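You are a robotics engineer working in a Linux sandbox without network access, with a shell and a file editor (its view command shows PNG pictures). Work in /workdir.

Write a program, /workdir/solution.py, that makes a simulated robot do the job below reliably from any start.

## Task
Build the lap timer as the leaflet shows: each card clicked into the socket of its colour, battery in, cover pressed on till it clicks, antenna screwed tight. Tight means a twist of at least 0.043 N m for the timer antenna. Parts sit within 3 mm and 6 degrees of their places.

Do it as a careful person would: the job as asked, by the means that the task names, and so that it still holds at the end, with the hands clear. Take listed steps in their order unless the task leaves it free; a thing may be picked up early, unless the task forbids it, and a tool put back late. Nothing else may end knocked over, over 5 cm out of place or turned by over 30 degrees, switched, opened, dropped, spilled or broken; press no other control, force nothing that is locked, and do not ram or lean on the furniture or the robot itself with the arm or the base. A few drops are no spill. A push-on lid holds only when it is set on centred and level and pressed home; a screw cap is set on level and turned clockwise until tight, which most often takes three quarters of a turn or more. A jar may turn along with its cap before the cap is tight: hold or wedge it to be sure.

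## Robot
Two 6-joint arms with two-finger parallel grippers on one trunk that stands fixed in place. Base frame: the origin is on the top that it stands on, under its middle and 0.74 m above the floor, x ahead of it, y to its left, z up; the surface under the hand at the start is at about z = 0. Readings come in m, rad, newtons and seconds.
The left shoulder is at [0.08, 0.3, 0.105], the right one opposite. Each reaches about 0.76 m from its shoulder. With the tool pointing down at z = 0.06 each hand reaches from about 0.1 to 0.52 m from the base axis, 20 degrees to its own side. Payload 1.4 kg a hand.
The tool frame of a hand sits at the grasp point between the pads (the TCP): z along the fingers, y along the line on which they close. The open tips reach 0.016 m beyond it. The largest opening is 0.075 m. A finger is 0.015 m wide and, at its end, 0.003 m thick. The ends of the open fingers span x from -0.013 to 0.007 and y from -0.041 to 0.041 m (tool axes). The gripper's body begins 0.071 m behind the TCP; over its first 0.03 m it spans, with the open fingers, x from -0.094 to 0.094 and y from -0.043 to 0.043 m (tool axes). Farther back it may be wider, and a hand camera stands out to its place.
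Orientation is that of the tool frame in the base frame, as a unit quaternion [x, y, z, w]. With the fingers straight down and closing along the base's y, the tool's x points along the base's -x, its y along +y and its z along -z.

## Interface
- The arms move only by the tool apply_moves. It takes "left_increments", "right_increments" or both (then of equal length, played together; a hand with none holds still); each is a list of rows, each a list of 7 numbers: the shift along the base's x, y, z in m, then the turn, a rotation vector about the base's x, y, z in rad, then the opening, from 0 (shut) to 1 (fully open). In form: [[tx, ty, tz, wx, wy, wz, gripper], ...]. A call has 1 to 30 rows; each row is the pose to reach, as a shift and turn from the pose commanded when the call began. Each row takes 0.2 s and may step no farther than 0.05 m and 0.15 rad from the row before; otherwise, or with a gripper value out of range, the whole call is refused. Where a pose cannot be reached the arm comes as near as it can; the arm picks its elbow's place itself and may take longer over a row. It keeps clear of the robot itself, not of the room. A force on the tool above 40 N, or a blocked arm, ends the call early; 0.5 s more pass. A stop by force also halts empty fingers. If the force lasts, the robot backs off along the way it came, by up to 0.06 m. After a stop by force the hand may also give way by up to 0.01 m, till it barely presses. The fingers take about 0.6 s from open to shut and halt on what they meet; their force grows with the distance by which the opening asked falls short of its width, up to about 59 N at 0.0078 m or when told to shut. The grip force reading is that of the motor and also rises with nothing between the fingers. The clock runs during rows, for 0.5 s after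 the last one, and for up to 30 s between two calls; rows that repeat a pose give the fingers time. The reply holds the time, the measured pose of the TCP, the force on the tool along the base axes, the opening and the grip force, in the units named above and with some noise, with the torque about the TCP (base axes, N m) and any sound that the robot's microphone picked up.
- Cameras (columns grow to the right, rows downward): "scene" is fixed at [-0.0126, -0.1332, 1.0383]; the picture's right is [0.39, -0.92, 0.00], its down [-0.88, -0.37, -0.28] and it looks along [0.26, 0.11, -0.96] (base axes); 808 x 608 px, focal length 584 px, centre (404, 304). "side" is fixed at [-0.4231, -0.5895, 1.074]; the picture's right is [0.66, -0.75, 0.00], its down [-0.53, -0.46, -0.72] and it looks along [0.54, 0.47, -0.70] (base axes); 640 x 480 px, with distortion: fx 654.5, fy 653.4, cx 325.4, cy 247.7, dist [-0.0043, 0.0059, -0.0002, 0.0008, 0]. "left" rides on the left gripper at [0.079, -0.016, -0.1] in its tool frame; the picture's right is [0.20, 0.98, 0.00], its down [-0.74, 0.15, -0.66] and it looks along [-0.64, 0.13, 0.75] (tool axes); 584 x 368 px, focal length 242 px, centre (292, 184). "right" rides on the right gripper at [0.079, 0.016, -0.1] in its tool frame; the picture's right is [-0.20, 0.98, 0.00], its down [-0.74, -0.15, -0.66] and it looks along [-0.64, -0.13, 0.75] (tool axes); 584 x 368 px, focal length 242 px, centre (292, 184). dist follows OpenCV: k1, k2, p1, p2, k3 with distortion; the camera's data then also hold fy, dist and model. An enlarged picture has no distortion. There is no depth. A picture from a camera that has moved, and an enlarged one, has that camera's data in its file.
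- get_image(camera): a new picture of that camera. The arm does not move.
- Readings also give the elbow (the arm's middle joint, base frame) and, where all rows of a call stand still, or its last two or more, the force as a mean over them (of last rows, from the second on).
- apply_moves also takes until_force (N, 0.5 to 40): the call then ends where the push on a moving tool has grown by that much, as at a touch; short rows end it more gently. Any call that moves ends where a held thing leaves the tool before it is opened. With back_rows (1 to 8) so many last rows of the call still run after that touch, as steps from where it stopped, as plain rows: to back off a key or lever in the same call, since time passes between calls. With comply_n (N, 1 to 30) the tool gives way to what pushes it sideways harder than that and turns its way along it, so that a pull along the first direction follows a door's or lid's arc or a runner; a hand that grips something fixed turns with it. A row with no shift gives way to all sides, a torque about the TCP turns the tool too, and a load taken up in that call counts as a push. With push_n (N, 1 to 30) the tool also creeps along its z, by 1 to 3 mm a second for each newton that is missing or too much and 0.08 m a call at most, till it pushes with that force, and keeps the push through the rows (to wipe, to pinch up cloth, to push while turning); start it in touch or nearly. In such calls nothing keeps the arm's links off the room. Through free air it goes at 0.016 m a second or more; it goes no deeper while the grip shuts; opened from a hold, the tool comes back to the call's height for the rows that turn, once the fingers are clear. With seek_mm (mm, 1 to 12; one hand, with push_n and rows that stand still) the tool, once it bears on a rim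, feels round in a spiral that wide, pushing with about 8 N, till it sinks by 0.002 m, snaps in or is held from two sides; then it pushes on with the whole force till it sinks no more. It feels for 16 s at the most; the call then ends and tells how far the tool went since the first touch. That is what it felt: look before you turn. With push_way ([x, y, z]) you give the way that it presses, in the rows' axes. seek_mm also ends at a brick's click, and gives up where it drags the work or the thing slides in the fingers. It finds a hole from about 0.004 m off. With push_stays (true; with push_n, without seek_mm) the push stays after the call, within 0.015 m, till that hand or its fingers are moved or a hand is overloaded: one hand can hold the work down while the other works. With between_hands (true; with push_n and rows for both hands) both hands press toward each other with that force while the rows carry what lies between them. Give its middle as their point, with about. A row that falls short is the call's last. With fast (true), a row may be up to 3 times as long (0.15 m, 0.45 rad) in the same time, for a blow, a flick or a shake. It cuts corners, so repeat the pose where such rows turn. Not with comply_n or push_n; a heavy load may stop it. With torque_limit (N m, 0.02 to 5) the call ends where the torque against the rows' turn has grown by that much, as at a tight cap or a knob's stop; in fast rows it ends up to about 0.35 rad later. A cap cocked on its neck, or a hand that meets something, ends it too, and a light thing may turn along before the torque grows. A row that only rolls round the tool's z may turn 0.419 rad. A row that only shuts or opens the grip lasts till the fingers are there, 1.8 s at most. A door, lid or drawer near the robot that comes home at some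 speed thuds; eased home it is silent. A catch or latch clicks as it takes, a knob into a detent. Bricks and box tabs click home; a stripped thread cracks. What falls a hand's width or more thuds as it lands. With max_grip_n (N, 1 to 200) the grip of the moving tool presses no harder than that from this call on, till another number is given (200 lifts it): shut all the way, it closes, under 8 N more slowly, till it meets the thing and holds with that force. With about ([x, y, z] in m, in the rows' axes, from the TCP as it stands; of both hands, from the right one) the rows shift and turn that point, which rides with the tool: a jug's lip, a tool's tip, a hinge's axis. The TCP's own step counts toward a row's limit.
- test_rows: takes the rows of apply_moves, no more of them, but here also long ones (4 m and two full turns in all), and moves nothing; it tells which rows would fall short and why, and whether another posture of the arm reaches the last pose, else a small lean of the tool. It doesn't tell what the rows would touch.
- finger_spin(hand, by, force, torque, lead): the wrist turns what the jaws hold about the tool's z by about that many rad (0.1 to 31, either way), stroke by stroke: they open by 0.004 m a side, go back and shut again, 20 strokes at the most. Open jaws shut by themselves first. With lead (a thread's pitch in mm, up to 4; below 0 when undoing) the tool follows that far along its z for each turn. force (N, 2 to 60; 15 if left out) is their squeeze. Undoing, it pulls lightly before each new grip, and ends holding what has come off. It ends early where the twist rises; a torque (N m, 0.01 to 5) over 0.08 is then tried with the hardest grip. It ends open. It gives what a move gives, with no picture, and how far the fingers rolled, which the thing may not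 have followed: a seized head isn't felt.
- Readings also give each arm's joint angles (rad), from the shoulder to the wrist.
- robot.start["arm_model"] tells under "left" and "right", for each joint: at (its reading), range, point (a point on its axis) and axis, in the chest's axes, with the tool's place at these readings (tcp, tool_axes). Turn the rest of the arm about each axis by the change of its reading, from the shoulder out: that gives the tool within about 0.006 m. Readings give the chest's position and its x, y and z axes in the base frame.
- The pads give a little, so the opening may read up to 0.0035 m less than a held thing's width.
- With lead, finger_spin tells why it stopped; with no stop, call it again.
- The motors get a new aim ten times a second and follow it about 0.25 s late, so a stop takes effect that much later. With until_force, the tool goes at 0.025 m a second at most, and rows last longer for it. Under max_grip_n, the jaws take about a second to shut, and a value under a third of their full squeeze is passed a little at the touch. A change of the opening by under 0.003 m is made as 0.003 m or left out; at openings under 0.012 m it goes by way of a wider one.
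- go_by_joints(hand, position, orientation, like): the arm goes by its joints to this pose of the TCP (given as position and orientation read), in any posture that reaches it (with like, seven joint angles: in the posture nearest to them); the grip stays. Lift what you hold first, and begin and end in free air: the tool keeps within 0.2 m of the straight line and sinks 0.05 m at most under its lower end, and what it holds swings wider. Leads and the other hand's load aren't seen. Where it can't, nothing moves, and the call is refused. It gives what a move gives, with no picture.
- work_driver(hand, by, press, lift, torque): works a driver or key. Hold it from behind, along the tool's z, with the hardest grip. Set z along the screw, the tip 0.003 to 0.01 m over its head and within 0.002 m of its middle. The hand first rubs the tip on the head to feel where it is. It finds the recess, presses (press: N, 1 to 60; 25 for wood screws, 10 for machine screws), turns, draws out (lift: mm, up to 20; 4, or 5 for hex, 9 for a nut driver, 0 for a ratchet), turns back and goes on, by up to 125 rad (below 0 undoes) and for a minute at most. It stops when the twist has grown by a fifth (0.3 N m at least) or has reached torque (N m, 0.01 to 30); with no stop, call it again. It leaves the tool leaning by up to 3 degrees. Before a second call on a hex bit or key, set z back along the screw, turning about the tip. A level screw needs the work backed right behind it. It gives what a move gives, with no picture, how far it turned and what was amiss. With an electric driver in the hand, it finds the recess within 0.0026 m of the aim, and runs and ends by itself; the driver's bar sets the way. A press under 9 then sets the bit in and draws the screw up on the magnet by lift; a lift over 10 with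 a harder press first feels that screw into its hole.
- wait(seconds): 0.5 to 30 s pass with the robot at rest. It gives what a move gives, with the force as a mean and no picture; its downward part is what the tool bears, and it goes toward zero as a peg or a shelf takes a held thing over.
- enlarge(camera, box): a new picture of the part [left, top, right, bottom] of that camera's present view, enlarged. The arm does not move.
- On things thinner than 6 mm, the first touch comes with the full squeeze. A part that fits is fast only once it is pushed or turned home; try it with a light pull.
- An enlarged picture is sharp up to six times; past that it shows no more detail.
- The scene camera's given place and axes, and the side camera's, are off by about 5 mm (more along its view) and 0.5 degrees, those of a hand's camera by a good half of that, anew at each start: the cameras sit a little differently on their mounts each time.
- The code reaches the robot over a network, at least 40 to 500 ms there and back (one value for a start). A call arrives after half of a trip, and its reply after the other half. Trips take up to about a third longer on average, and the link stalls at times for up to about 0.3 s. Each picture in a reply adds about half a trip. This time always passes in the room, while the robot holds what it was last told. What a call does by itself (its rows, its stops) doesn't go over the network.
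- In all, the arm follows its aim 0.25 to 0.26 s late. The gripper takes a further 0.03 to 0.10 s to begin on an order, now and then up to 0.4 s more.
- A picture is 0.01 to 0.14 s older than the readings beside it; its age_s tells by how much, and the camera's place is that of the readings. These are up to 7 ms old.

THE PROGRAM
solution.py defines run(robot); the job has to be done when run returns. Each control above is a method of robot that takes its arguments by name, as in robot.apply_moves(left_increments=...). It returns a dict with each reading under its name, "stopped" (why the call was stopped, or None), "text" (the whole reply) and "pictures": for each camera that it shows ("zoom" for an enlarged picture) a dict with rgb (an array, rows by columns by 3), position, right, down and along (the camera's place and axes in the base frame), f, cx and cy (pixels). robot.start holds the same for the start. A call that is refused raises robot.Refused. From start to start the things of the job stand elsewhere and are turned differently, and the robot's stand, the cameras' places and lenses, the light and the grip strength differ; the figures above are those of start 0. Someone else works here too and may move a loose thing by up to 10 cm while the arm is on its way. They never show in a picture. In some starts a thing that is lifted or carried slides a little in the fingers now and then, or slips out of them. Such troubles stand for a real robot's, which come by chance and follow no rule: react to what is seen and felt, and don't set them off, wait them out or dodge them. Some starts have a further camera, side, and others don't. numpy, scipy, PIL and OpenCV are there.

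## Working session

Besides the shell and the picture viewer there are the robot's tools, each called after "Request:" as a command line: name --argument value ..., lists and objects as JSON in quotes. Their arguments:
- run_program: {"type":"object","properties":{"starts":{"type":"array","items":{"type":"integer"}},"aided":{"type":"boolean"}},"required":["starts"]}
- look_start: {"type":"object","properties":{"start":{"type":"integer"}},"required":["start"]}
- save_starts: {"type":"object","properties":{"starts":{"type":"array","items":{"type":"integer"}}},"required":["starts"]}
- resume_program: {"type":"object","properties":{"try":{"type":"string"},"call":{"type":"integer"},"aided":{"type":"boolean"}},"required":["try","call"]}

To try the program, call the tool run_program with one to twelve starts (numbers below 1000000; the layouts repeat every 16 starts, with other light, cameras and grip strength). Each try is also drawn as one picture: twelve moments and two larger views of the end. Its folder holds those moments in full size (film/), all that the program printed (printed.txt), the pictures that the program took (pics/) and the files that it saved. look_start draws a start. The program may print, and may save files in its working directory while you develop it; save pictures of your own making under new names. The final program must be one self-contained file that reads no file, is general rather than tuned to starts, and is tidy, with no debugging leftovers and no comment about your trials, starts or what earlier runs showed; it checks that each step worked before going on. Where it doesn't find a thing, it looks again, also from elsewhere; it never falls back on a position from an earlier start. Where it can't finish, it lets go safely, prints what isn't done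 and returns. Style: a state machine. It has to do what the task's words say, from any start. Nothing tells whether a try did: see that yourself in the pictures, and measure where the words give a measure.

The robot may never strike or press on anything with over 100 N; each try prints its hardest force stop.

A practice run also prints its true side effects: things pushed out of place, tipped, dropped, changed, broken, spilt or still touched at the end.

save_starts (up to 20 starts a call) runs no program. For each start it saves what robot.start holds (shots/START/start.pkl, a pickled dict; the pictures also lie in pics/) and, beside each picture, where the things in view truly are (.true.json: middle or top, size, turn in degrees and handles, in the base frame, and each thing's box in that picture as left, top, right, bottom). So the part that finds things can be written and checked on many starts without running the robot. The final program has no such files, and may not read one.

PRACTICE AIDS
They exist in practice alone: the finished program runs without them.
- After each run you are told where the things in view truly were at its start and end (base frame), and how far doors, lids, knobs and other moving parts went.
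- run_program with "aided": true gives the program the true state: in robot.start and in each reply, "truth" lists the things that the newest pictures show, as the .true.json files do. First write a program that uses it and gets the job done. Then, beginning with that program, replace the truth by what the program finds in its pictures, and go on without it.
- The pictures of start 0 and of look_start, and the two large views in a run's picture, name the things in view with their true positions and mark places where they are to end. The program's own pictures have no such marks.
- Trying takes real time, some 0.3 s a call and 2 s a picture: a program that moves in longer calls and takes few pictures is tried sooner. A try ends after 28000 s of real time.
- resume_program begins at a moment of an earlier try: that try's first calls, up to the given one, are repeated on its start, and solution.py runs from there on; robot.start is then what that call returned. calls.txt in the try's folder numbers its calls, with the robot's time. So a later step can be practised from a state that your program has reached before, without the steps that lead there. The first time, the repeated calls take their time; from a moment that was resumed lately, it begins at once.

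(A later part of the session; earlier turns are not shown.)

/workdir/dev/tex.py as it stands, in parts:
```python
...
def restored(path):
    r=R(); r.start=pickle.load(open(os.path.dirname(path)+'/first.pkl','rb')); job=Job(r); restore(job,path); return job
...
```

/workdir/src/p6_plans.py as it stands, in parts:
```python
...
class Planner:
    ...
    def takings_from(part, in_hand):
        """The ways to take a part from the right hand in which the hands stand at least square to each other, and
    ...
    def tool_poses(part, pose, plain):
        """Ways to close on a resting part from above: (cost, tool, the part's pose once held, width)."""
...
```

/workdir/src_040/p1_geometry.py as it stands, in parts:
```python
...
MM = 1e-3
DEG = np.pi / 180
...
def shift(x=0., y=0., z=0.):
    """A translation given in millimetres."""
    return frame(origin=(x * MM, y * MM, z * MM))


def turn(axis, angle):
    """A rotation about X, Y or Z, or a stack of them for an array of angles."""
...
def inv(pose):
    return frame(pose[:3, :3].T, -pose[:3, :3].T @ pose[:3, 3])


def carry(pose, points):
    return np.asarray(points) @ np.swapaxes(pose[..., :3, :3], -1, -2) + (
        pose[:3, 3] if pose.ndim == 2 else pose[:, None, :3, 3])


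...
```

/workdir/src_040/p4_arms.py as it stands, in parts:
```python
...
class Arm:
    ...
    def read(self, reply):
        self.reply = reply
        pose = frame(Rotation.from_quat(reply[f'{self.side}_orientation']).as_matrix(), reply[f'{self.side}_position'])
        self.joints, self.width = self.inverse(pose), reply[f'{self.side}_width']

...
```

```bash
cd /workdir; cat src/p7_job.py
```

```text
# --------------------------------------------------------------------------------------------- job

State = enum.Enum('State', 'SURVEY CALIBRATE SCOUT CHOOSE FIND APPROACH NUDGE GRASP LAY_DOWN HAND_OVER '
                           'ALIGN INSERT TUCK PRESS TAMP SET_ON SCREW UNSCREW CHECK RECOVER FINISH')
MOST_VISITS = 10  # to any one state for any one part
FRUITLESS_SEARCH = 2  # counts for so many visits more
HARDEST_PUSH = 30  # N
SLIDING = 8  # mm; a hand that sinks this far past the seat is sliding over its part
TIGHTENING = .1  # N m, with a good margin over what counts as tight
SPINNING_HOLD = 40 * MM  # from the tool to the antenna's middle; held farther out, it would escape the fingers
LEAST_SCREWING = 10  # rad; an antenna that gets tight sooner is cross-threaded


class Job:
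    """The state machine. Each state is the method of its name and returns the next state."""

    def __init__(self, robot):
        self.robot = robot
        self.timer, self.bay, self.holder = make_timer(), make_bay(), make_holder()
        self.stand, self.fence, rig = make_stand(), make_fence(), make_rig()
        self.parts = [make_card(colour) for colour in CARD_COLOURS] + [make_battery(), make_cover(), make_antenna(self.holder)]
        self.things = [self.stand, self.fence, rig, self.timer, self.bay, self.holder, *self.parts]
        self.arms = self.left, self.right = [Arm(robot, side, self.things) for side in ('left', 'right')]
        self.left.other, self.right.other = self.right, self.left
        self.eyes = Eyes(robot, self.arms, self.timer, rig, self.things)
        self.planner = Planner(self.left, self.right, self.timer, self.bay, self.things)
        self.part = self.grip = self.seat = self.failed = None
        self.state, self.visits, self.rolled, self.felt_home = State.SURVEY, Counter(), 0, False

    def run(self):
        while self.state is not State.FINISH and self.visits[self.state, self.part] < MOST_VISITS:
            self.visits[self.state, self.part] += 1
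            try:
                self.state = getattr(self, self.state.name.lower())()
            except Exception as trouble:  # whatever it is, the hands must not be left in the work
                print(f'Trying again, as {trouble}.')
                if self.state is not State.RECOVER:
                    self.failed, self.state = self.state, State.RECOVER
        self.finish()

    # Getting to know the bench

    def survey(self):
        """Folds the arms away and finds everything on the bench."""
        if self.eyes.overview is None:
            for arm in self.arms:
                arm.play(arm.spaced([arm.joints, arm.joints - (0, .14, 0, 0, 0, 0), REST], .04))
        self.eyes.look_over()
        if self.eyes.find([self.timer]):
            raise Trouble('the timer is not in sight')
        self.eyes.anchor_fixed()
        self.bay.pose = self.timer.pose
        self.eyes.look_over()
        if not self.eyes.find_obstacles():
            self.fence.pose = shift(y=self.timer.pose[Y, 3] / MM - 300)
        self.eyes.find([self.holder, *self.parts])
        return State.CALIBRATE

    def calibrate(self):
        self.eyes.calibrate()
        self.stand.pose = levelled(self.left.stand, 0)
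        return State.CHOOSE if self.fence.pose is None else State.SCOUT

    def scout(self):
        """Looks over the fence, with a hand's camera, for obstacles that the fixed cameras do not show."""
        self.eyes.find_obstacles([(x, y, .1) for x in (.25, .45, .35) for y in (-.3, -.2, -.4)])
        self.fence.pose = None
        return State.CHOOSE

    def choose(self):
        """Takes the next part in the leaflet's order, and follows any that have been moved."""
        waiting = [part for part in self.parts if not part.fitted]
        if not waiting:
            return State.FINISH
        self.part = waiting[0]
        for part in self.eyes.look_over(around(None, waiting)):
            part.lose(part.pose, fallen=False)
        unseen = [part for part in waiting if part.pose is None]
        self.eyes.find(unseen, [pose[:3, 3] for part in unseen for pose in part.likely])
        return State.FIND if self.part.pose is None else State.APPROACH

    def find(self):
        """Looks for the part from everywhere. If it is not seen, it may not be lying as it should."""
        part = self.part
        if part.pose is not None:
            part.lose(part.pose, fallen=False)
        elsewhere = [(x, y, 0) for y in (.05, .25, .45, -.1, -.3) for x in (.12, .38) if part.fallen]
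        if self.eyes.find([part], [part.last_seen] * 3 + elsewhere):
            part.fallen = True
            self.visits[State.FIND, part] += FRUITLESS_SEARCH
            raise Trouble(f'the {part.name} is not in sight')
        return State.APPROACH

    # Picking up

    def approach(self):
        """Brings a hand over the part and sees from there how it lies."""
        part = self.part
        for arm in self.arms:
            arm.correction = arm.stand
        grip = self.grip = self.planner.best_grip(part)
        for _ in range(4):
            arm = grip.arm
            arm.other.rest()
            over, arm.opening = overlook(grip)
            arm.travel(arm.solve([over], spare=0)[0])
            seen = self.eyes.examine(self.eyes.on[arm], part, part.pose, 15 * MM)
            if seen.quality < .5:
                self.planner.avoid(grip)
                return State.FIND
            drift = seen.pose[:3, 3] - part.pose[:3, 3]
            trusted = np.array([np.linalg.norm(drift[:2]) < 15 * MM] * 2 + [abs(drift[Z]) < 9 * MM])
            local = frame(origin=-drift * trusted * (not self.lies_on_timer(part)))
            part.pose, arm.correction = local @ seen.pose, local @ arm.correction
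            grip = self.grip = self.planner.best_grip(part)
            distance, angle = apart(arm.tool, overlook(grip)[0])
            if grip.arm is arm and distance < 15 * MM and angle < 15 * DEG:
                return State.GRASP if grip.sweep is None else State.NUDGE
        raise Trouble(f'there is no steady view of the {part.name}')

    def lies_on_timer(self, part):
        """If so, the hands, which are calibrated there, see better how deep it lies than the fixed cameras do."""
        x, y, _ = carry(inv(self.timer.pose), part.pose[:3, 3]) / MM
        return -90 < x < 108 and abs(y) < 27

    def come_down(self):
        grip, arm = self.grip, self.grip.arm
        arm.opening = grip.opening
        arm.settle(shift(z=self.part.bite + 8) @ grip.tool, 2.5 * MM)
        arm.glide(shift(z=1.5) @ grip.tool)
        arm.settle(grip.tool, 1.2 * MM)

    def nudge(self):
        """Pushes the part along the bench to where a hand can get at it."""
        grip, arm = self.grip, self.grip.arm
        arm.grip(grip.opening)
        self.come_down()
        arm.glide(frame(origin=grip.sweep) @ grip.tool, step=4 * MM)
        back = frame(origin=.9 * grip.sweep) @ grip.tool
        arm.glide(back, shift(z=HOVER) @ back)
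        self.part.pose = frame(origin=grip.sweep) @ self.part.pose
        self.planner.avoid(grip)
        return State.FIND

    def grasp(self):
        """Comes down, closes on the part and lifts it."""
        part, grip, arm = self.part, self.grip, self.grip.arm
        self.come_down()
        arm.grip(0, max_grip_n=part.squeeze)
        if abs(arm.width - grip.width + MM) > 4 * MM:
            part.fallen = True
            raise Trouble(f'the {arm.side} hand missed the {part.name}')
        arm.held, arm.in_hand, arm.held_width = part, grip.in_hand, grip.width
        arm.glide(shift(z=HOVER) @ grip.tool)
        self.eyes.measure_held(arm)
        arm.correction = arm.stand
        return self.onward(arm) if grip.direct else State.LAY_DOWN

    def onward(self, arm):
        return State.HAND_OVER if arm is self.right else State.ALIGN

    def lay_down(self):
        """Sets the part down where the proper hand can take it."""
        arm, part = self.left if self.left.held else self.right, self.part
        arm.other.rest()
        tool = self.planner.free_place(arm)
        arm.travel(arm.solve([shift(z=HOVER) @ tool])[0])
        self.eyes.measure_held(arm)
        tool = shift(z=.5 - carry(tool @ arm.in_hand, surface(arm.held))[:, Z].min() / MM) @ tool
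        arm.glide(shift(z=2) @ tool)
        with contextlib.suppress(Blocked):
            arm.settle(tool, 1.5 * MM)
        self.let_go(arm, 7 * MM)
        arm.glide(arm.tool @ shift(z=-20), shift(z=20) @ arm.tool @ shift(z=-20))
        part.fallen = part.pose[Z, Z] < .95
        if part.fallen:
            return State.FIND
        part.pose = levelled(part.pose, part.height)
        return State.APPROACH

    @staticmethod
    def let_go(arm, gap):
        arm.held.pose, arm.held = arm.tool @ arm.in_hand, None
        arm.grip(arm.held_width + 2 * gap)

    def hand_over(self):
        """The left hand takes a card by its faces, or a part that has tumbled by its top, from the right hand."""
        left, right, part = self.left, self.right, self.part
        hold = self.planner.taking_for(part)
        width = part.width(hold[:3, Y])
        left.rest()
        giving, taking = self.planner.meeting(hold)
        right.travel(giving)
        left.opening = width + TAKING_PLAY
        left.travel(taking)
        self.eyes.measure_held(right)
        pose = right.tool @ right.in_hand
        for standoff in (22, 0):
            view = self.eyes.on[left].look(surroundings(part, pose, 14 * MM))
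            seen = fit([view], part.shape, pose, (3, 3, 3, 1, 1, 1), enough=.6)
            pose = seen.pose if seen.quality > .3 else pose
            left.settle(pose @ hold @ shift(z=-standoff), 3 * MM if standoff else MM)
        left.grip(0, max_grip_n=200 if part.kind == 'card' else part.squeeze)
        if abs(left.width - width + MM) > 4 * MM:
            raise Trouble(f'the left hand missed the {part.name}')
        self.let_go(right, 8 * MM)
        left.held, left.in_hand, left.held_width = part, inv(hold), width
        right.glide(right.tool @ shift(z=-STANDOFF))
        left.glide(left.tool @ shift(z=-20))
        self.eyes.measure_held(left)
        return State.ALIGN

    # Fitting

    def over_seat(self, height):
        """The left tool's pose that holds the part so many mm above its seat."""
        return shift(z=height) @ self.seat @ inv(self.left.in_hand)

    def height(self):
        """How many mm the part in the left hand is above its seat."""
        return ((self.left.tool @ self.left.in_hand)[Z, 3] - self.seat[Z, 3]) / MM

    def check_hold(self):
        if not self.planner.is_direct(self.left, self.part, self.left.in_hand):
            raise Trouble(f'the {self.part.name} has slid too far in the fingers')

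    def sight_held(self):
        """Sees from both hands where the part is, near its seat. Gives its pose."""
        left = self.left
        seen = self.eyes.measure_at_timer(self.part, left.tool @ left.in_hand)
        if seen.quality < .35:
            raise Trouble(f'the {self.part.name} is not seen in the hand')
        left.in_hand = inv(left.tool) @ seen.pose
        self.check_hold()
        return seen.pose

    def has_entered(self):
        """Whether the part has got past the rim of its seat. If it seems not, it may have slid in the fingers."""
        rim = self.part.engage - 1.4
        if self.height() > rim:
            self.sight_held()
        return self.height() < rim

    def align(self):
        """Holds the part just over its seat, as seen from both hands."""
        part, left, right = self.part, self.left, self.right
        self.seat = self.planner.seat_for(part, left.in_hand)
        if self.seat is None:
            return State.LAY_DOWN
        distance, angle = apart(left.tool, self.over_seat(lead_in(part)))
        if distance > 15 * MM or angle > 10 * DEG:
            right.rest()
            left.travel(left.solve([self.over_seat(lead_in(part))], spare=0)[0])
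            lookout = self.planner.lookout(part, self.seat)
            if lookout is not None:
                right.travel(lookout)
        self.eyes.measure_held(left)
        self.check_hold()
        left.settle(self.over_seat(lead_in(part) - 5), 4 * MM)
        left.glide(self.over_seat(part.engage + 7))
        for _ in range(4):
            distance, angle = apart(self.sight_held(), shift(z=part.engage + 5) @ self.seat)
            if distance < 3.5 * MM and angle < 2 * DEG:
                left.settle(self.over_seat(part.engage + 2), .5 * MM, left.in_hand)
                return State.SET_ON if part.kind == 'antenna' else State.TUCK if part.tuck else State.INSERT
            left.settle(self.over_seat(part.engage + 5), 1.5 * MM)
        raise Trouble(f'the {part.name} does not line up')

    def insert(self):
        """Lowers a card into its slot. If it lands on the rim, sees where it is and tries again from there."""
        part, left = self.part, self.left
        left.heard = ''
        for _ in range(4):
            left.glide(self.over_seat(0), step=2 * MM)
            if self.has_entered():
                return State.PRESS
            left.glide(shift(z=3) @ left.tool)
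            left.settle(self.over_seat(part.engage + 2), .5 * MM, left.in_hand)
        raise Trouble(f'the {part.name} stands on the rim of its socket')

    def tuck(self):
        """Works the battery or the cover in, corner first, by another corner each time."""
        part, left = self.part, self.left
        left.heard, ways = '', self.planner.tucks(part, self.seat)
        if ways:
            way = ways[(self.visits[State.TUCK, part] - 1) % len(ways)]
            left.settle(way[0], MM, left.in_hand)
            if left.glide(*way[1:], step=MM):
                raise Trouble(f'the {part.name} could not be tucked in')
        left.glide(self.over_seat(0), step=2 * MM)
        if part.kind == 'battery' and self.height() > part.engage - 2:
            raise Trouble('the battery stands on the rim of its bay')
        return State.PRESS

    def press(self):
        """Pushes the part home, and lets go of it there."""
        part, left = self.part, self.left
        for force in (part.push, HARDEST_PUSH):
            left.push(force)
            self.felt_home = self.height() < 2.5 and (left.clicked or part.kind == 'battery')
            if self.felt_home or self.height() < -SLIDING:
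                break
        left.ease_off()
        if self.height() > 2.5:
            raise Trouble(f'the {part.name} did not go home')
        self.let_go(left, 4 * MM)
        left.glide(shift(z=35 - self.height()) @ left.tool)
        return State.CHECK

    def tamp(self):
        """Bears on top of a part that is in place but has not clicked."""
        part, left = self.part, self.left
        top = carry(self.seat, surface(part))[:, Z].max()
        tool = frame(self.over_seat(0)[:3, :3], (*self.seat[:2, 3], top)) @ shift(-1, 0, -TIPS)
        left.grip(8 * MM)
        left.settle(shift(z=part.engage + 4) @ tool, 1.5 * MM)
        left.glide(tool, step=2 * MM)
        left.push(HARDEST_PUSH)
        left.ease_off()
        self.felt_home = left.clicked
        left.glide(shift(z=25) @ tool)
        left.grip(40 * MM)
        return State.CHECK

    def set_on(self):
        """Lowers the antenna over its stud."""
        left = self.left
        left.glide(self.over_seat(0), step=2 * MM)
        left.push(self.part.push, rows=5)
        if not self.has_entered():
            raise Trouble('the antenna did not go over its stud')
        if left.in_hand[Z, 3] > SPINNING_HOLD + 3 * MM:
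            left.ease_off()
            self.let_go(left, 8 * MM)
        left.in_hand[Z, 3] = min(left.in_hand[Z, 3], SPINNING_HOLD)
        self.rolled = 0
        return State.SCREW

    def spin(self, **options):
        """Spins the antenna with the left fingers, from a fresh hold unless they have one. Gives the reply."""
        left = self.left
        if not left.held:
            left.grip(40 * MM)
            left.regain_aim()
            left.settle(self.over_seat(2), 2 * MM)
        left.held, self.part.pose = None, self.seat
        reply = self.robot.finger_spin(hand='left', force=20, **options)
        left.take(reply, freely=False)
        return reply

    def screw(self):
        """Spins the antenna on until the twist stalls the fingers twice."""
        left, stalls = self.left, 0
        for _ in range(12):
            reply = self.spin(by=4.5, torque=TIGHTENING, lead=1)
            stalled, escaped = (word in (reply['stopped'] or '') for word in ('twist', 'nothing'))
            self.rolled += reply['fingers rolled']
            stalls = stalls + 1 if stalled and reply['fingers rolled'] < .7 else 0
            if stalls == 2 or escaped:
                break
        self.felt_home = stalls == 2 and self.rolled > LEAST_SCREWING
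        if not (self.felt_home or escaped):
            return State.UNSCREW
        left.grip(40 * MM)
        left.regain_aim()
        left.glide(shift(z=35) @ left.tool)
        return State.CHECK

    def unscrew(self):
        """Takes off an antenna that has jammed early, or that turns without getting tight."""
        part, left = self.part, self.left
        self.spin(by=-min(self.rolled, 20) - 4, lead=-1)
        left.grip(0, max_grip_n=part.squeeze)
        left.regain_aim()
        if left.width < left.held_width / 2:
            part.fallen = True
            self.withdraw(left)
            return State.FIND
        left.held = part
        left.glide(shift(z=15) @ left.tool)
        self.eyes.measure_held(left)
        return State.ALIGN

    def check(self):
        """Sees that the part sits in its place. If it does not, it is taken up again."""
        part = self.part
        seen = self.eyes.measure_at_timer(part, self.seat)
        distance, angle = apart(self.seat, seen.pose)
        in_place = seen.quality > .3 and distance < 5.5 * MM and angle < 5.5 * DEG
        if self.felt_home and (in_place or seen.quality <= .3):
            part.pose, part.fitted = self.seat, True
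            return State.CHOOSE
        if in_place and part.kind == 'antenna':
            return State.SCREW
        centred = np.linalg.norm((seen.pose - self.seat)[:2, 3]) < 2.3 * MM
        if in_place and centred and self.visits[State.TAMP, part] < self.visits[State.PRESS, part]:
            return State.TAMP
        part.pose, part.fallen = seen.pose, True
        return State.APPROACH if seen.quality > .3 else State.FIND

    # When things go wrong

    def recover(self):
        """Draws the hands back and picks the job up again from what they hold."""
        if self.part is None or self.failed in (State.SCREW, State.UNSCREW, State.CHECK):
            return self.failed
        if self.failed in (State.APPROACH, State.NUDGE, State.GRASP) and self.grip:
            self.planner.avoid(self.grip)
        for arm in self.arms:
            self.withdraw(arm)
        holder = next((arm for arm in self.arms if arm.held), None)
        if holder is None:
            return State.CHOOSE if self.part.fitted else State.FIND
        fit_to_go_on = self.planner.is_direct(holder, self.part, holder.in_hand) and self.failed is not State.LAY_DOWN
        return self.onward(holder) if fit_to_go_on and self.visits[self.onward(holder), self.part] % 3 else State.LAY_DOWN

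    def withdraw(self, arm):
        """Opens an empty hand, and backs a hand away from whatever it is at."""
        if not arm.held and arm.opening == 0:
            arm.grip(min(arm.width + 16 * MM, FULL_OPENING))
        if arm.clearance(arm.joints) < 15 * MM:
            way = shift(z=30) @ arm.tool if arm.tool[Z, Z] < -.9 else arm.tool @ shift(z=-STANDOFF)
            if arm.solve([way], spare=.01) is not None:
                arm.glide(way)

    def finish(self):
        """Leaves the hands empty and clear, and tells what is not done."""
        for arm in sorted(self.arms, key=lambda arm: not arm.held):
            with contextlib.suppress(Trouble, self.robot.Refused):
                self.withdraw(arm)
                if arm.held:
                    self.lay_down()
            with contextlib.suppress(Trouble, self.robot.Refused):
                arm.rest()
        missing = [part.name for part in self.parts if not part.fitted]
        print('Not fitted: ' + ', '.join(missing) + '.' if missing else 'The lap timer is built.')


def run(robot):
    Job(robot).run()
```

```bash
cd /workdir; cat /tmp/g.py; cat dev/tex.py; cat dev/debug.py
```

```text
exec(open('/workdir/dev/tex.py').read())
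sets={'a':[('042_start3',252,84),('042_start3',255,85),('042_start3',113,51),('042_start5',508,145),('042_start9',198,74),('042_start11',322,103)],
'b':[('042_start10',330,111),('042_start10',356,125),('042_start10',335,114),('042_start10',361,127),('042_start11',325,104),('042_start5',423,None)][:-1]}
ims=[]
for c in sets[sys.argv[1]]:
    job,r,im=replay(*c); ims.append(im)
    if r.pose is not None: plans(job,r.pose)
mont(ims,f'/tmp/{sys.argv[1]}.png',6,320)
# replays examine on saved views: run:state:view:fit(for the guess)
__name__='x'
exec(open('/workdir/dev/show.py').read()); import os
src=open('/workdir/dev/debug.py').read(); exec(src[src.index('def restore'):src.index('class Counting')])
class R:
    class Refused(Exception): pass
    def test_rows(s,**k): return dict(text='')
    def apply_moves(s,**k): raise SystemError
def restored(path):
    r=R(); r.start=pickle.load(open(os.path.dirname(path)+'/first.pkl','rb')); job=Job(r); restore(job,path); return job
class Cam:
    def __init__(s,view,arm): s.view,s.arm,s.pose=view,arm,view.pose
    def look(s,points=None): return s.view
def replay(name,call,v,guess=None):
    run=glob.glob('/workdir/runs/*'+name)[-1]; job=restored(sorted(glob.glob(f'{run}/state{call:04d}[FA]*'))[0]); part=job.part; part.fallen=True
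    view=loadview(run,v); hand=view.pose[Z,3]<.6
    if guess is None:
        if hand: guess=part.pose
        else:
            ray=view.pose[:3,:3]@np.r_[(view.size/2-view.centre)/view.focal,1]; guess=frame(origin=view.pose[:3,3]+ray*(.01-view.pose[2,3])/ray[2])
    t=time.time(); r=job.eyes.examine(Cam(view,job.left if hand else None),part,guess,(15 if hand else 12)*MM)
    print(name,call,v,'q %.2f n %d'%r[1:],r.pose is not None and (r.pose[:3,3],r.pose[Z,:3].round(2)),'%.1fs'%(time.time()-t),flush=True)
    vw=without_board(view) if 'green' in part.name else view
    im=cv2.resize(draw(vw,part.shape,r.pose if r.pose is not None else guess),(584,400)); cv2.putText(im,f'{name[-2:]} v{v} q{r.quality:.2f}',(4,26),0,.9,(0,255,255),2)
    return job,r,im
def plans(job,pose):
    job.part.pose=pose
    for a in job.arms: a.correction=a.stand
    gs=sorted(job.planner.grips(job.part,pose,job.arms),key=lambda g:-g.score); print('   grips',len(gs))
    for g in gs[:2]: print('     ',g.arm.side,round(g.score,1),g.direct,g.width,g.opening,g.tool[:3,3],g.tool[:3,Z].round(2),g.in_hand[:3,3])


# ---- development hooks (not part of the final program)
import pickle, time, os, sys
np.set_printoptions(precision=3, suppress=True, linewidth=200)
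DBG = dict(n=0, log=open('log.txt', 'w'), robot=None, clock=0, keep=[])
SKIP = ('battery', 'cover', 'antenna')
LIMIT = 1150
FORCED = ()
TOPPLED = ()
OVERS = (3, 5, 9, 10, 11)
OVER = False
TOPPLE = False
RESUME = None
STOP = None
DROPS = 0
PROBE = None
NO_SIDE = 0
def log(*a):
    print(*a, file=DBG['log'], flush=True)
def six(p): return (untwist(p) / np.repeat([MM, DEG], 3)).round(1)
_View = View.__init__
def _view_init(self, picture, gains, pose, screens=(), balls=np.zeros((0, 4))):
    _View(self, picture, gains, pose, screens, balls)
    DBG['n'] += 1; self.id = DBG['n']
    cv2.imwrite(f'v{self.id:03d}.png', picture['rgb'][..., ::-1])
    pickle.dump(dict(pic={k: v for k, v in picture.items() if k != 'rgb'}, gains=gains, pose=pose, balls=balls, hands=[(a.width, a.tool) for a in DBG['job'].arms], screens=[(p, m) for s, p, m in screens]), open(f'v{self.id:03d}.pkl', 'wb'))
    watchdog()
View.__init__ = _view_init
class Overtime(BaseException): pass
def watchdog():
    if time.time() - DBG['t0'] > LIMIT or DBG['clock'] > 6000: raise Overtime()
_fit = fit
def fit(views, shape, guess, doubt, reach=6, others=(), enough=.85):
    t = time.time(); r = _fit(views, shape, guess, doubt, reach, others, enough)
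    names = {id(t.shape): t.name for t in DBG['job'].things}
    DBG['keep'].append(dict(views=[(v.id, v.pose, bool(v.screens)) for v in views], name=names.get(id(shape), 'other'), guess=guess, freedom=doubt, reach=reach, others=[(names[id(s)], p) for s, p in others], result=tuple(r)))
    log(f'      fit#{len(DBG["keep"]) - 1}', [v.id for v in views], names.get(id(shape), 'other'), 'q %.2f n %d' % r[1:], 'moved', six(inv(guess) @ r.pose), 'at', (r.pose[:3, 3] * 1000).round(1), '%.1fs' % (time.time() - t))
    return r
_take = Arm.take
def _take2(self, reply, freely=True):
    DBG['clock'] = reply['clock']; watchdog()
    notes = [l for l in reply['text'].split('\n') if l and not l.startswith(('left_', 'right_', 'chest', 'clock', 'stops so far')) and 'stops so far' not in l and 'joints allow' not in l]
    if notes or reply['stopped']: log('    note', self.side, reply['clock'], notes, reply['stopped'])
    return _take(self, reply, freely)
Arm.take = _take2
_play = Arm.play
def _play2(self, qs, **o):
    DBG.setdefault('plays', []).append(dict(side=self.side, clock=DBG['clock'], qs=np.array(qs), start=self.joints, other=self.other.joints, offsets=self.offsets, correction=self.correction, things=[(t.name, t.pose) for t in self.things], held=self.held and (self.held.name, self.in_hand), opening=self.opening))
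    if DROPS and self.held and self.opening == 0 and not o and len(qs) >= 4 and DBG['state'] in ('GRASP', 'LAY_DOWN', 'HAND_OVER', 'ALIGN') and self.held.name not in DBG['dropped']:
        hit = np.nonzero(DBG['rng'].random(len(qs)) < DROPS * (1 if self.held.kind == 'card' else 2.5))[0]
        if len(hit) and np.abs(qs[-1] - qs[0]).max() > .02:
            DBG['dropped'].add(self.held.name); _play(self, qs[:hit[0] + 1])
            log('  FORCED DROP', self.held.name, DBG['state'], ((self.tool @ self.in_hand)[:3, 3] * 1000).round())
            self.opening = self.held_width + 12 * MM; _play(self, [self.aim] * 2); self.opening = 0
            return _play(self, [self.aim] * 7, max_grip_n=10)
    return _play(self, qs, **o)
Arm.play = _play2
_grip = Arm.grip
def _grip2(self, opening, **o):
    _grip(self, opening, **o); log('    grip', self.side, opening, '->', self.width, self.reply[self.side + '_grip_force'])
Arm.grip = _grip2
_meets = Arm.meets_body
def _meets2(self, qs, opening):
    r = _meets(self, qs, opening); t = self.forward(qs[3])
    if r: log('      refused', self.side, t[:3, 3], t[:3, X].round(1), t[:3, Z].round(1), self.forward(qs[-1])[:3, 3])
    return r
Arm.meets_body = _meets2
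_best = Planner.best_grip
def _best2(self, part):
    g = _best(self, part); log('    grip plan', g.arm.side, 'score %.1f' % g.score, 'direct', g.direct, 'open', round(g.opening, 3), 'tilt %.0f' % (np.arccos(min(1, -g.tool[2, 2])) / DEG), g.tool[:3, 3], g.tool[:3, X].round(1), g.sweep); return g
Planner.best_grip = _best2
for _s in State:
    if hasattr(Job, _s.name.lower()):
        def _wrap(f, name):
            def g(self):
                log(f'{name} {self.part.name if self.part else ""} call={DBG["calls"]} t={DBG["clock"]:.0f} real={time.time() - DBG["t0"]:.0f}')
                DBG['state'] = name
                if STOP and STOP(self, name): raise Overtime()
                dump(self, name)
                try: r = f(self)
                except Exception as e: log('  !!', repr(e)); raise
                if name == 'CALIBRATE': log('  offsets', [((a.offsets / DEG).round(1), six(a.stand)) for a in self.arms], 'timer', six(self.timer.pose))
                if name in ('SURVEY', 'SCOUT'): log('  rig %.2f things' % self.eyes.rig_score, [(t.name, None if t.pose is None else (t.pose[:3, 3] * 1000).round().astype(int).tolist() + [round(heading(t.pose, Z) / DEG)]) for t in self.things])
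                return r
            return g
        setattr(Job, _s.name.lower(), _wrap(getattr(Job, _s.name.lower()), _s.name))
def where(tag):
    job = DBG['job']; left = job.left
    if job.seat is not None and left.in_hand is not None and DBG['state'] in 'INSERT TUCK PRESS TAMP SET_ON SCREW UNSCREW':
        log('   ', tag, six(inv(job.seat) @ left.tool @ left.in_hand), left.reply['left_force'], left.reply['left_torque'], left.width)
def after(cls, name):
    f = getattr(cls, name)
    def g(self, *a, **k):
        r = f(self, *a, **k); where(name + (' %s' % a[0] if name == 'push' else '')); return r
    setattr(cls, name, g)
after(Arm, 'push'); after(Arm, 'ease_off'); after(Job, 'spin'); after(Job, 'has_entered'); after(Job, 'sight_held')
_mat = Eyes.measure_at_timer
def _mat2(self, part, guess):
    r = _mat(self, part, guess)
    if DBG['state'] == 'CHECK': log('   check %.2f' % r.quality, six(inv(guess) @ r.pose))
    return r
Eyes.measure_at_timer = _mat2
_align = Job.align
def _align2(self):
    if TOPPLE and self.part.kind == 'antenna' and not DBG['dropped']:
        DBG['dropped'].add('antenna'); rng, left = DBG['rng'], self.left
        for _ in range(200):
            pose = left.tool @ left.in_hand; share, a = rng.uniform(.3, .8), rng.uniform(-np.pi, np.pi)
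            place = pose[:3, 3] * (1 - share) + share * (self.timer.pose @ self.part.seats[0])[:3, 3]; place[Z] = .085
            tool = frame(origin=place) @ turn(Z, a) @ turn(X, 20 * DEG) @ turn(Z, -a) @ frame(pose[:3, :3]) @ inv(left.in_hand)
            qs = left.solve([tool])
            if qs is not None and left.clearance(qs) > 5 * MM: break
        left.travel(qs[0]); log('  FORCED TOPPLE', place, round(a / DEG))
        left.opening = 40 * MM; _play(left, [left.aim] * 3); left.opening = 0; _play(left, [left.aim] * 7, max_grip_n=10)
    if OVER and self.part.kind == 'card' and self.part.name not in DBG['dropped']:
        DBG['dropped'].add(self.part.name); rng, left = DBG['rng'], self.left
        self.right.rest()
        for _ in range(200):
            a = rng.uniform(-np.pi, np.pi); place = self.timer.pose @ shift(rng.uniform(max(socket_x(self.part.name.split()[0]) - 10, -50), 90), rng.uniform(-10, 10), rng.uniform(50, 75))
            tool = place @ turn(Z, a) @ turn(X, rng.uniform(5, 35) * DEG) @ turn(Z, rng.uniform(-.6, .6) - a) @ turn(Y, 90 * DEG) @ inv(left.in_hand)
            qs = left.solve([tool])
            if qs is not None and left.clearance(qs) > 5 * MM: break
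        left.travel(qs[0]); log('  FORCED DROP', place[:3, 3])
        left.opening = 40 * MM; _play(left, [left.aim] * 3); left.opening = 0; _play(left, [left.aim] * 7, max_grip_n=10)
    return _align(self)
Job.align = _align2
ARM = 'offsets stand correction mount in_hand held_width aim opening adrift heard joints width reply'.split()
def dump(job, name):
    d = dict(state=name, clock=DBG['clock'], part=job.part and job.part.name, seat=job.seat, rolled=job.rolled, failed=job.failed and job.failed.name,
             grip=job.grip and tuple(job.grip._replace(arm=job.grip.arm.side)),
             arms=[({k: getattr(a, k) for k in ARM}, a.held and a.held.name) for a in job.arms],
             cams=[(c.correction, c.anchored) for c in job.eyes.fixed], overview=job.eyes.overview and job.eyes.overview.id,
             things=[(t.name, t.pose, getattr(t, 'fitted', None), getattr(t, 'fallen', None)) for t in job.things],
             last={t.name: t.last_seen for t in job.things}, firsts=[v.id for v in job.eyes.first_views.values()], rig_score=job.eyes.rig_score)
    for a, _ in d['arms']: a['reply'] = {k: v for k, v in a['reply'].items() if k != 'pictures'}
    pickle.dump(d, open(f'state{DBG["calls"]:04d}{name}.pkl', 'wb'))
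def restore(job, path):
    d = pickle.load(open(path, 'rb'))
    for name, pose, fitted, fallen in d['things']:
        if name == 'leaflet': job.things.append(make_leaflet()); job.eyes.leaflets.append(job.things[-1])
        t = [t for t in job.things if t.name == name][-1]
        t.pose, t.fitted, t.fallen = pose, fitted, fallen
        t.last_seen = d.get('last', {}).get(name, np.r_[(d['arms'][0][0]['reply']['left_position'])[:2], 0])
    job.bay.pose = job.timer.pose
    job.eyes.rig_score = d.get('rig_score', .3)
    if 'last' not in d: job.stand.pose = levelled(d['arms'][0][0]['stand'], 0)
    by = {t.name: t for t in job.things}; by[None] = None
    for a, (fields, held) in zip(job.arms, d['arms']): vars(a).update(fields); a.held = by[held]
    for c, (c.correction, c.anchored) in zip(job.eyes.fixed, d['cams']): pass
    job.part, job.seat, job.rolled, job.failed = by[d['part']], d['seat'], d['rolled'], d['failed'] and State[d['failed']]
    if d['grip']: job.grip = Grip(*d['grip']); job.grip = job.grip._replace(arm=job.left if job.grip.arm == 'left' else job.right)
    def old(k):
        f = f'{os.path.dirname(path)}/v{k:03d}'; v = pickle.load(open(f + '.pkl', 'rb'))
        return View(dict(v['pic'], rgb=cv2.imread(f + '.png')[..., ::-1]), v['gains'], v['pose'])
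    job.eyes.overview = old(d['overview'])
    job.eyes.first_views = {c: old(k) for c, k in zip(job.eyes.fixed, d.get('firsts', [1]))}
    return State[d['state']]
class Counting:
    def __init__(self, robot, start): self.r, self.start, self.Refused = robot, start, robot.Refused
    def __getattr__(self, name):
        def call(**k):
            r = getattr(self.r, name)(**k); DBG['calls'] += 1
            if name == 'test_rows' and 'short' in r['text']: log('    test', len(list(k.values())[0]), r['text'][:420].replace('\n', ' | '))
            return r
        return call
def pick(start):
    import glob
    best = (1e9, None)
    for f in glob.glob('/workdir/runs/0[3-9]*/state*.pkl'):
        d = pickle.load(open(f, 'rb')); r = max((a[0]['reply'] for a in d['arms']), key=lambda r: r['clock'])
        off = abs(d['clock'] - start['clock']) * .001 + sum(np.abs(np.array(r[k]) - start[k]).sum() for k in ('left_position', 'right_position', 'left_elbow', 'right_elbow'))
        best = min(best, (off, f))
    print('resuming', best); return best[1]
def run(robot):
    global RESUME, DROPS, SKIP, TOPPLE, OVER
    for n in OVERS:
        if np.allclose(pickle.load(open(f'/workdir/shots/{n}/start.pkl', 'rb'))['pictures']['scene']['position'], robot.start['pictures']['scene']['position'], atol=1e-5): OVER = True; print('OVER', n)
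    for n in TOPPLED:
        if np.allclose(pickle.load(open(f'/workdir/shots/{n}/start.pkl', 'rb'))['pictures']['scene']['position'], robot.start['pictures']['scene']['position'], atol=1e-5): TOPPLE, SKIP = True, ('card', 'battery', 'cover'); print('TOPPLE', n)
    for n in FORCED:
        if np.allclose(pickle.load(open(f'/workdir/shots/{n}/start.pkl', 'rb'))['pictures']['scene']['position'], robot.start['pictures']['scene']['position'], atol=1e-5): DROPS, SKIP = 1 / 28, ('card',); print('FORCED', n)
    if RESUME is True: RESUME = pick(robot.start)
    DBG['t0'] = time.time(); DBG['calls'] = int(os.path.basename(RESUME)[5:9]) if RESUME else 0
    start = pickle.load(open(os.path.dirname(RESUME) + '/first.pkl', 'rb')) if RESUME else dict(robot.start)
    if not RESUME and int(start['pictures']['scene']['rgb'].sum()) % 100 < 100 * NO_SIDE: start['pictures'] = {k: v for k, v in start['pictures'].items() if k != 'side'}; print('NO SIDE'); log('NO SIDE')
    pickle.dump(start, open('first.pkl', 'wb'))
    job = DBG['job'] = Job(Counting(robot, start))
    _choose = job.choose
    def choose():
        job.parts = [p for p in job.parts if not any(k in p.name for k in SKIP)]
        return _choose()
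    job.choose = choose
    DBG['rng'] = np.random.default_rng(int(start['pictures']['scene']['rgb'].sum())); DBG['dropped'] = set()
    try:
        if PROBE: restore(job, RESUME); exec(open(PROBE).read(), globals()); return probe(job)
        if RESUME: job.state = restore(job, RESUME)
        job.run()
        while (DROPS or OVER) and job.part and not job.part.fitted and job.part in job.parts:
            log('  GAVE UP', job.part.name); job.parts.remove(job.part); job.state = State.CHOOSE; job.run()
    except Overtime: print('WATCHDOG')
    finally: pickle.dump(DBG['keep'], open('fits.pkl', 'wb')); pickle.dump(DBG.get('plays'), open('plays.pkl', 'wb')); log('end real', round(time.time() - DBG['t0']))
```

```bash
cd /workdir; cat > /tmp/h.py <<'EOF'
exec(open('/workdir/dev/tex.py').read())
run=glob.glob('/workdir/runs/*042_start10')[-1]
job=restored(sorted(glob.glob(f'{run}/state0330[FA]*'))[0])
for part in (job.parts[0], job.parts[5], job.parts[6], job.parts[7]):
  for name,att in (('flat',np.eye(4)),('lean',turn(Y,10*DEG)),('side',turn(X,90*DEG)),('end',turn(Y,90*DEG))):
    pose=shift(300,-100,10)@att
    out=set()
    for cost,tool,base,width in job.planner.tool_poses(part,pose,False):
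        ih=inv(tool)@base
        for t in job.planner.takings_from(part,ih):
            tk=ih@t
            crossing=abs(tk[Y,X])>.9 and tk[X,Z]<-.8 and width>20*MM
            if crossing: out.add((round(carry(inv(ih),np.array([0,0,9*MM]))[X]/MM),round(carry(inv(tk),np.array([0,0,9*MM]))[Z]/MM), round(tk[X,3]/MM)))
    print(part.name,name,sorted(out))
EOF
OMP_NUM_THREADS=1 python3 /tmp/h.py; sed -n 1,140p src/p3_things.py
```

```text
red card flat [(5, 18, 11), (5, 18, 12), (5, 18, 13), (5, 18, 14), (5, 18, 15), (5, 18, 17), (5, 18, 18), (5, 19, 11), (5, 19, 12), (5, 19, 13), (5, 19, 14), (5, 19, 15), (5, 19, 16), (5, 19, 17), (5, 19, 18), (6, 18, 19), (6, 19, 19)]
red card lean [(-6, 7, 1), (-6, 7, 2), (-6, 7, 3), (-6, 7, 4), (-6, 7, 5), (-6, 7, 6), (-6, 7, 7), (-6, 8, 8), (5, 18, 11), (5, 18, 12), (5, 18, 13), (5, 18, 14), (5, 18, 15), (5, 18, 17), (5, 18, 18), (5, 19, 11), (5, 19, 12), (5, 19, 13), (5, 19, 14), (5, 19, 15), (5, 19, 16), (5, 19, 17), (5, 19, 18), (6, 18, 19), (6, 19, 19)]
red card side []
red card end []
battery flat []
battery lean []
battery side [(0, 17, 6), (0, 17, 7), (0, 17, 8), (0, 17, 9), (0, 17, 10), (0, 17, 11), (0, 17, 12), (0, 17, 14), (0, 17, 15), (0, 17, 17)]
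battery end []
cover flat []
cover lean []
cover side []
cover end []
antenna flat []
antenna lean []
antenna side []
antenna end []
# ------------------------------------------------------------------------------------------ things

CARD_COLOURS = ('red', 'yellow', 'green', 'blue', 'white')
SOCKET_TOP = 20.6
STUD_X = -109.5
ANTENNA_ENDS = {-34.5: 12.4, 31: 16.6}  # height: width, of its nut and its knob
LEAFLET_LEAN = .42


def socket_x(colour):
    return -66.8 + 26 * CARD_COLOURS.index(colour)


def half_width(colour):
    return 18.5 if colour == 'white' else 15


def walls(x, y, z, thickness, paint, radius):
    """Four walls round the opening x by y."""
    long = (x[0] - thickness, x[1] + thickness)
    return [box(*spans, z, paint, radius) for spans in (
        (long, (y, y + thickness)), (long, (-y, -y - thickness)),
        ((x[0], long[0]), (-y, y)), ((x[1], long[1]), (-y, y)))]


def timer_shape():
    """The fixed base. Its x runs from the antenna's stud to the battery bay."""
    solids = [box((-130.4, 130.4), (-37.8, 37.8), (0, 4), 'grey', .3),
              box((-84.8, 103.1), (-22.1, 22.1), (4, 11), 'board', outlined=False),
              box((-121.8, -89.6), (-15.8, 15.8), (4, 7.3), 'black', .5),
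              box((107.8, 121.8), (-15.8, 15.8), (4, 7.3), 'black', .5),
              lathe([(7.7, 7.8), (7.7, 17.4)], 'black', .5, STUD_X),
              lathe([(5, 17.9), (5, 21)], 'gold', x=STUD_X, outlined=False),
              lathe([(3, 21), (3, 26)], 'gold', x=STUD_X, outlined=False)]
    solids += walls((-84.8, 103.1), 22.1, (4, 16.5), 4.8, 'black', .8)
    solids += walls((-84.8, 103.1), 22.1, (11, SOCKET_TOP), 1.7, 'black', .3)
    for colour in CARD_COLOURS:
        x, y = socket_x(colour), half_width(colour) + .1
        solids.append(box((x - 5.1, x + 5.1), (-y, y), (11, SOCKET_TOP), colour, .5))
    for end, inward in ((52.2, 1), (99.1, -1)):
        solids.append(box((end, end - 2 * inward), (-14.6, 14.6), (11, 19.7), 'black', .2))
        solids += [box((end, end + 12 * inward), (12.6 * s, 14.6 * s), (11, 19.7), 'black', .2) for s in (1, -1)]
    return Shape(solids)


def rig_shape():
    """The thrust rig of the next job: a yellow guard over a dark plate."""
    ring = [(66 * np.cos(a), 66 * np.sin(a)) for a in np.arange(17) * np.pi / 8]
    bars = [Solid([(x * k, y * k, z) for x, y in pair for k in (.94, 1.05) for z in (2, 8)], 'yellow', outlined=False)
            for pair in zip(ring, ring[1:])]
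    return Shape(bars + [box((-72, 72), (-104, 104), (-100, -94), 'black', outlined=False)])


def yaws(step, span=360):
    return [turn(Z, angle * DEG) for angle in np.arange(0, span, step)]


def rolled(axis, angle, rise, step):
    """Attitudes, a step apart in heading, of a thing that has rolled about one of its axes and so risen by some mm."""
    return [shift(z=rise) @ yaw @ turn(axis, angle * DEG) for yaw in yaws(step)]


def tipped(pitches, rolls):
    """Attitudes of a card that has tipped about its y, and rolled about its x, by any of these angles."""
    return [attitude @ turn(X, roll * DEG) for pitch in pitches for roll in rolls for attitude in rolled(Y, pitch, 8, 20)]


def from_above(height):
    """Tool poses on a part that close across it, with the pads' middle at a height."""
    return [shift(z=height) @ yaw @ turn(Y, (180 + tilt) * DEG) @ shift(-1, 0, -9) for tilt in (0, 12, -12) for yaw in yaws(180)]


class Thing:
    """Something on the bench. Blocks are boxes (x, y, z spans) that the hands must keep out of; it rests
    in one of the attitudes with its origin at the height."""

    def __init__(self, name, shape, blocks, attitudes=(), height=0, cell=0):
        self.name, self.shape, self.attitudes = name, shape, attitudes
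        self.blocks, self.height, self.cell = np.array(blocks, float) * MM, height * MM, cell * MM
        self.low, self.high = self.blocks[:, :, 0].min(0), self.blocks[:, :, 1].max(0)
        self.pose, self.last_seen = None, np.array([.25, 0, 0])
        self.tumbled, self.berths, self.fitted, self.fallen = [], [], False, False

    def lose(self, near, fallen=True):
        """Forgets where it is, except that it should be near a pose."""
        self.pose, self.last_seen, self.fallen = None, np.r_[near[:2, 3], 0], self.fallen or fallen

    def bulk(self):
        return Shape([box(*spans, 'black', outlined=False) for spans in self.blocks / MM])

    @property
    def likely(self):
        """The poses that it has in its berths, which are (thing, pose on that thing)."""
        return [host.pose @ pose for host, pose in self.berths if host.pose is not None]

    @property
    def stances(self):
        """The groups of attitudes in which to look for it."""
        return [self.attitudes] + (self.tumbled if self.fallen else [])


# A part without a chamfer goes in corner first: the corner dips to a depth, starting so far inward of its place,
# and slides beyond that place (mm), while the part leans along and across (degrees).
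Tuck = namedtuple('Tuck', 'depth inward beyond along across')


class Part(Thing):
    """A thing to be fitted. Seats are its equally good final poses on the timer, which it first touches when
    it is engage mm short of them. The fingertips reach bite mm below its top; squeeze and push are in newtons.
    Takings are the left tool's poses, the plainest first, on a part that it takes from the right hand. Tumbled
    are the groups of attitudes that it may have after a fall."""

    def __init__(self, kind, *thing, seats, engage, bite, squeeze, push, takings, tumbled, tuck=None):
        super().__init__(*thing)
        self.kind, self.seats, self.engage, self.bite = kind, seats, engage, bite
        self.squeeze, self.push, self.tuck, self.takings, self.tumbled = squeeze, push, tuck, takings, tumbled

    def width(self, direction):
        """Its size along whichever of its axes is nearest to a direction."""
        return (self.high - self.low)[np.abs(direction).argmax()]


def make_card(colour):
    """The card's x points to its connector and its z out of a labelled face."""
    y, label = half_width(colour), 'black' if colour == 'white' else 'grey'
    shape = Shape([box((-13.5, 13.5), (-y, y), (-5.5, 5.5), colour, 1.3),
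                   box((-3.5, 10.4), (4 - y, y - 4), (5.3, 5.7), label),
                   box((-3.5, 10.4), (4 - y, y - 4), (-5.3, -5.7), label),
                   box((13.5, 20.9), (3 - y, y - 3), (-2, 2), 'green' if colour != 'green' else 'gold', outlined=False)])
    blocks = [((-13.5, 13.5), (-y, y), (-5.5, 5.5)), ((13.5, 20.9), (3 - y, y - 3), (-2, 2))]
    slants = 30, 60, -30, -60
    return Part('card', f'{colour} card', shape, blocks, yaws(15), 5.5, 2, engage=7.4, bite=9.5, squeeze=30, push=20,
                seats=[shift(socket_x(colour), 0, SOCKET_TOP + 13.5) @ turn(Y, 90 * DEG)],
                takings=[shift(-6.5, -1) @ turn(Y, 90 * DEG) @ turn(Z, -90 * DEG) @ turn(Y, tilt * DEG) @ shift(z=-7)
                         for tilt in (0, 8, 12, 16, 20)],
                tumbled=[tipped([0], [90]), tipped([90, -90], [0]), tipped([0], slants), tipped(slants, [0]),
                         tipped(slants, [90]), tipped([35, -35], [45, -45])])
```

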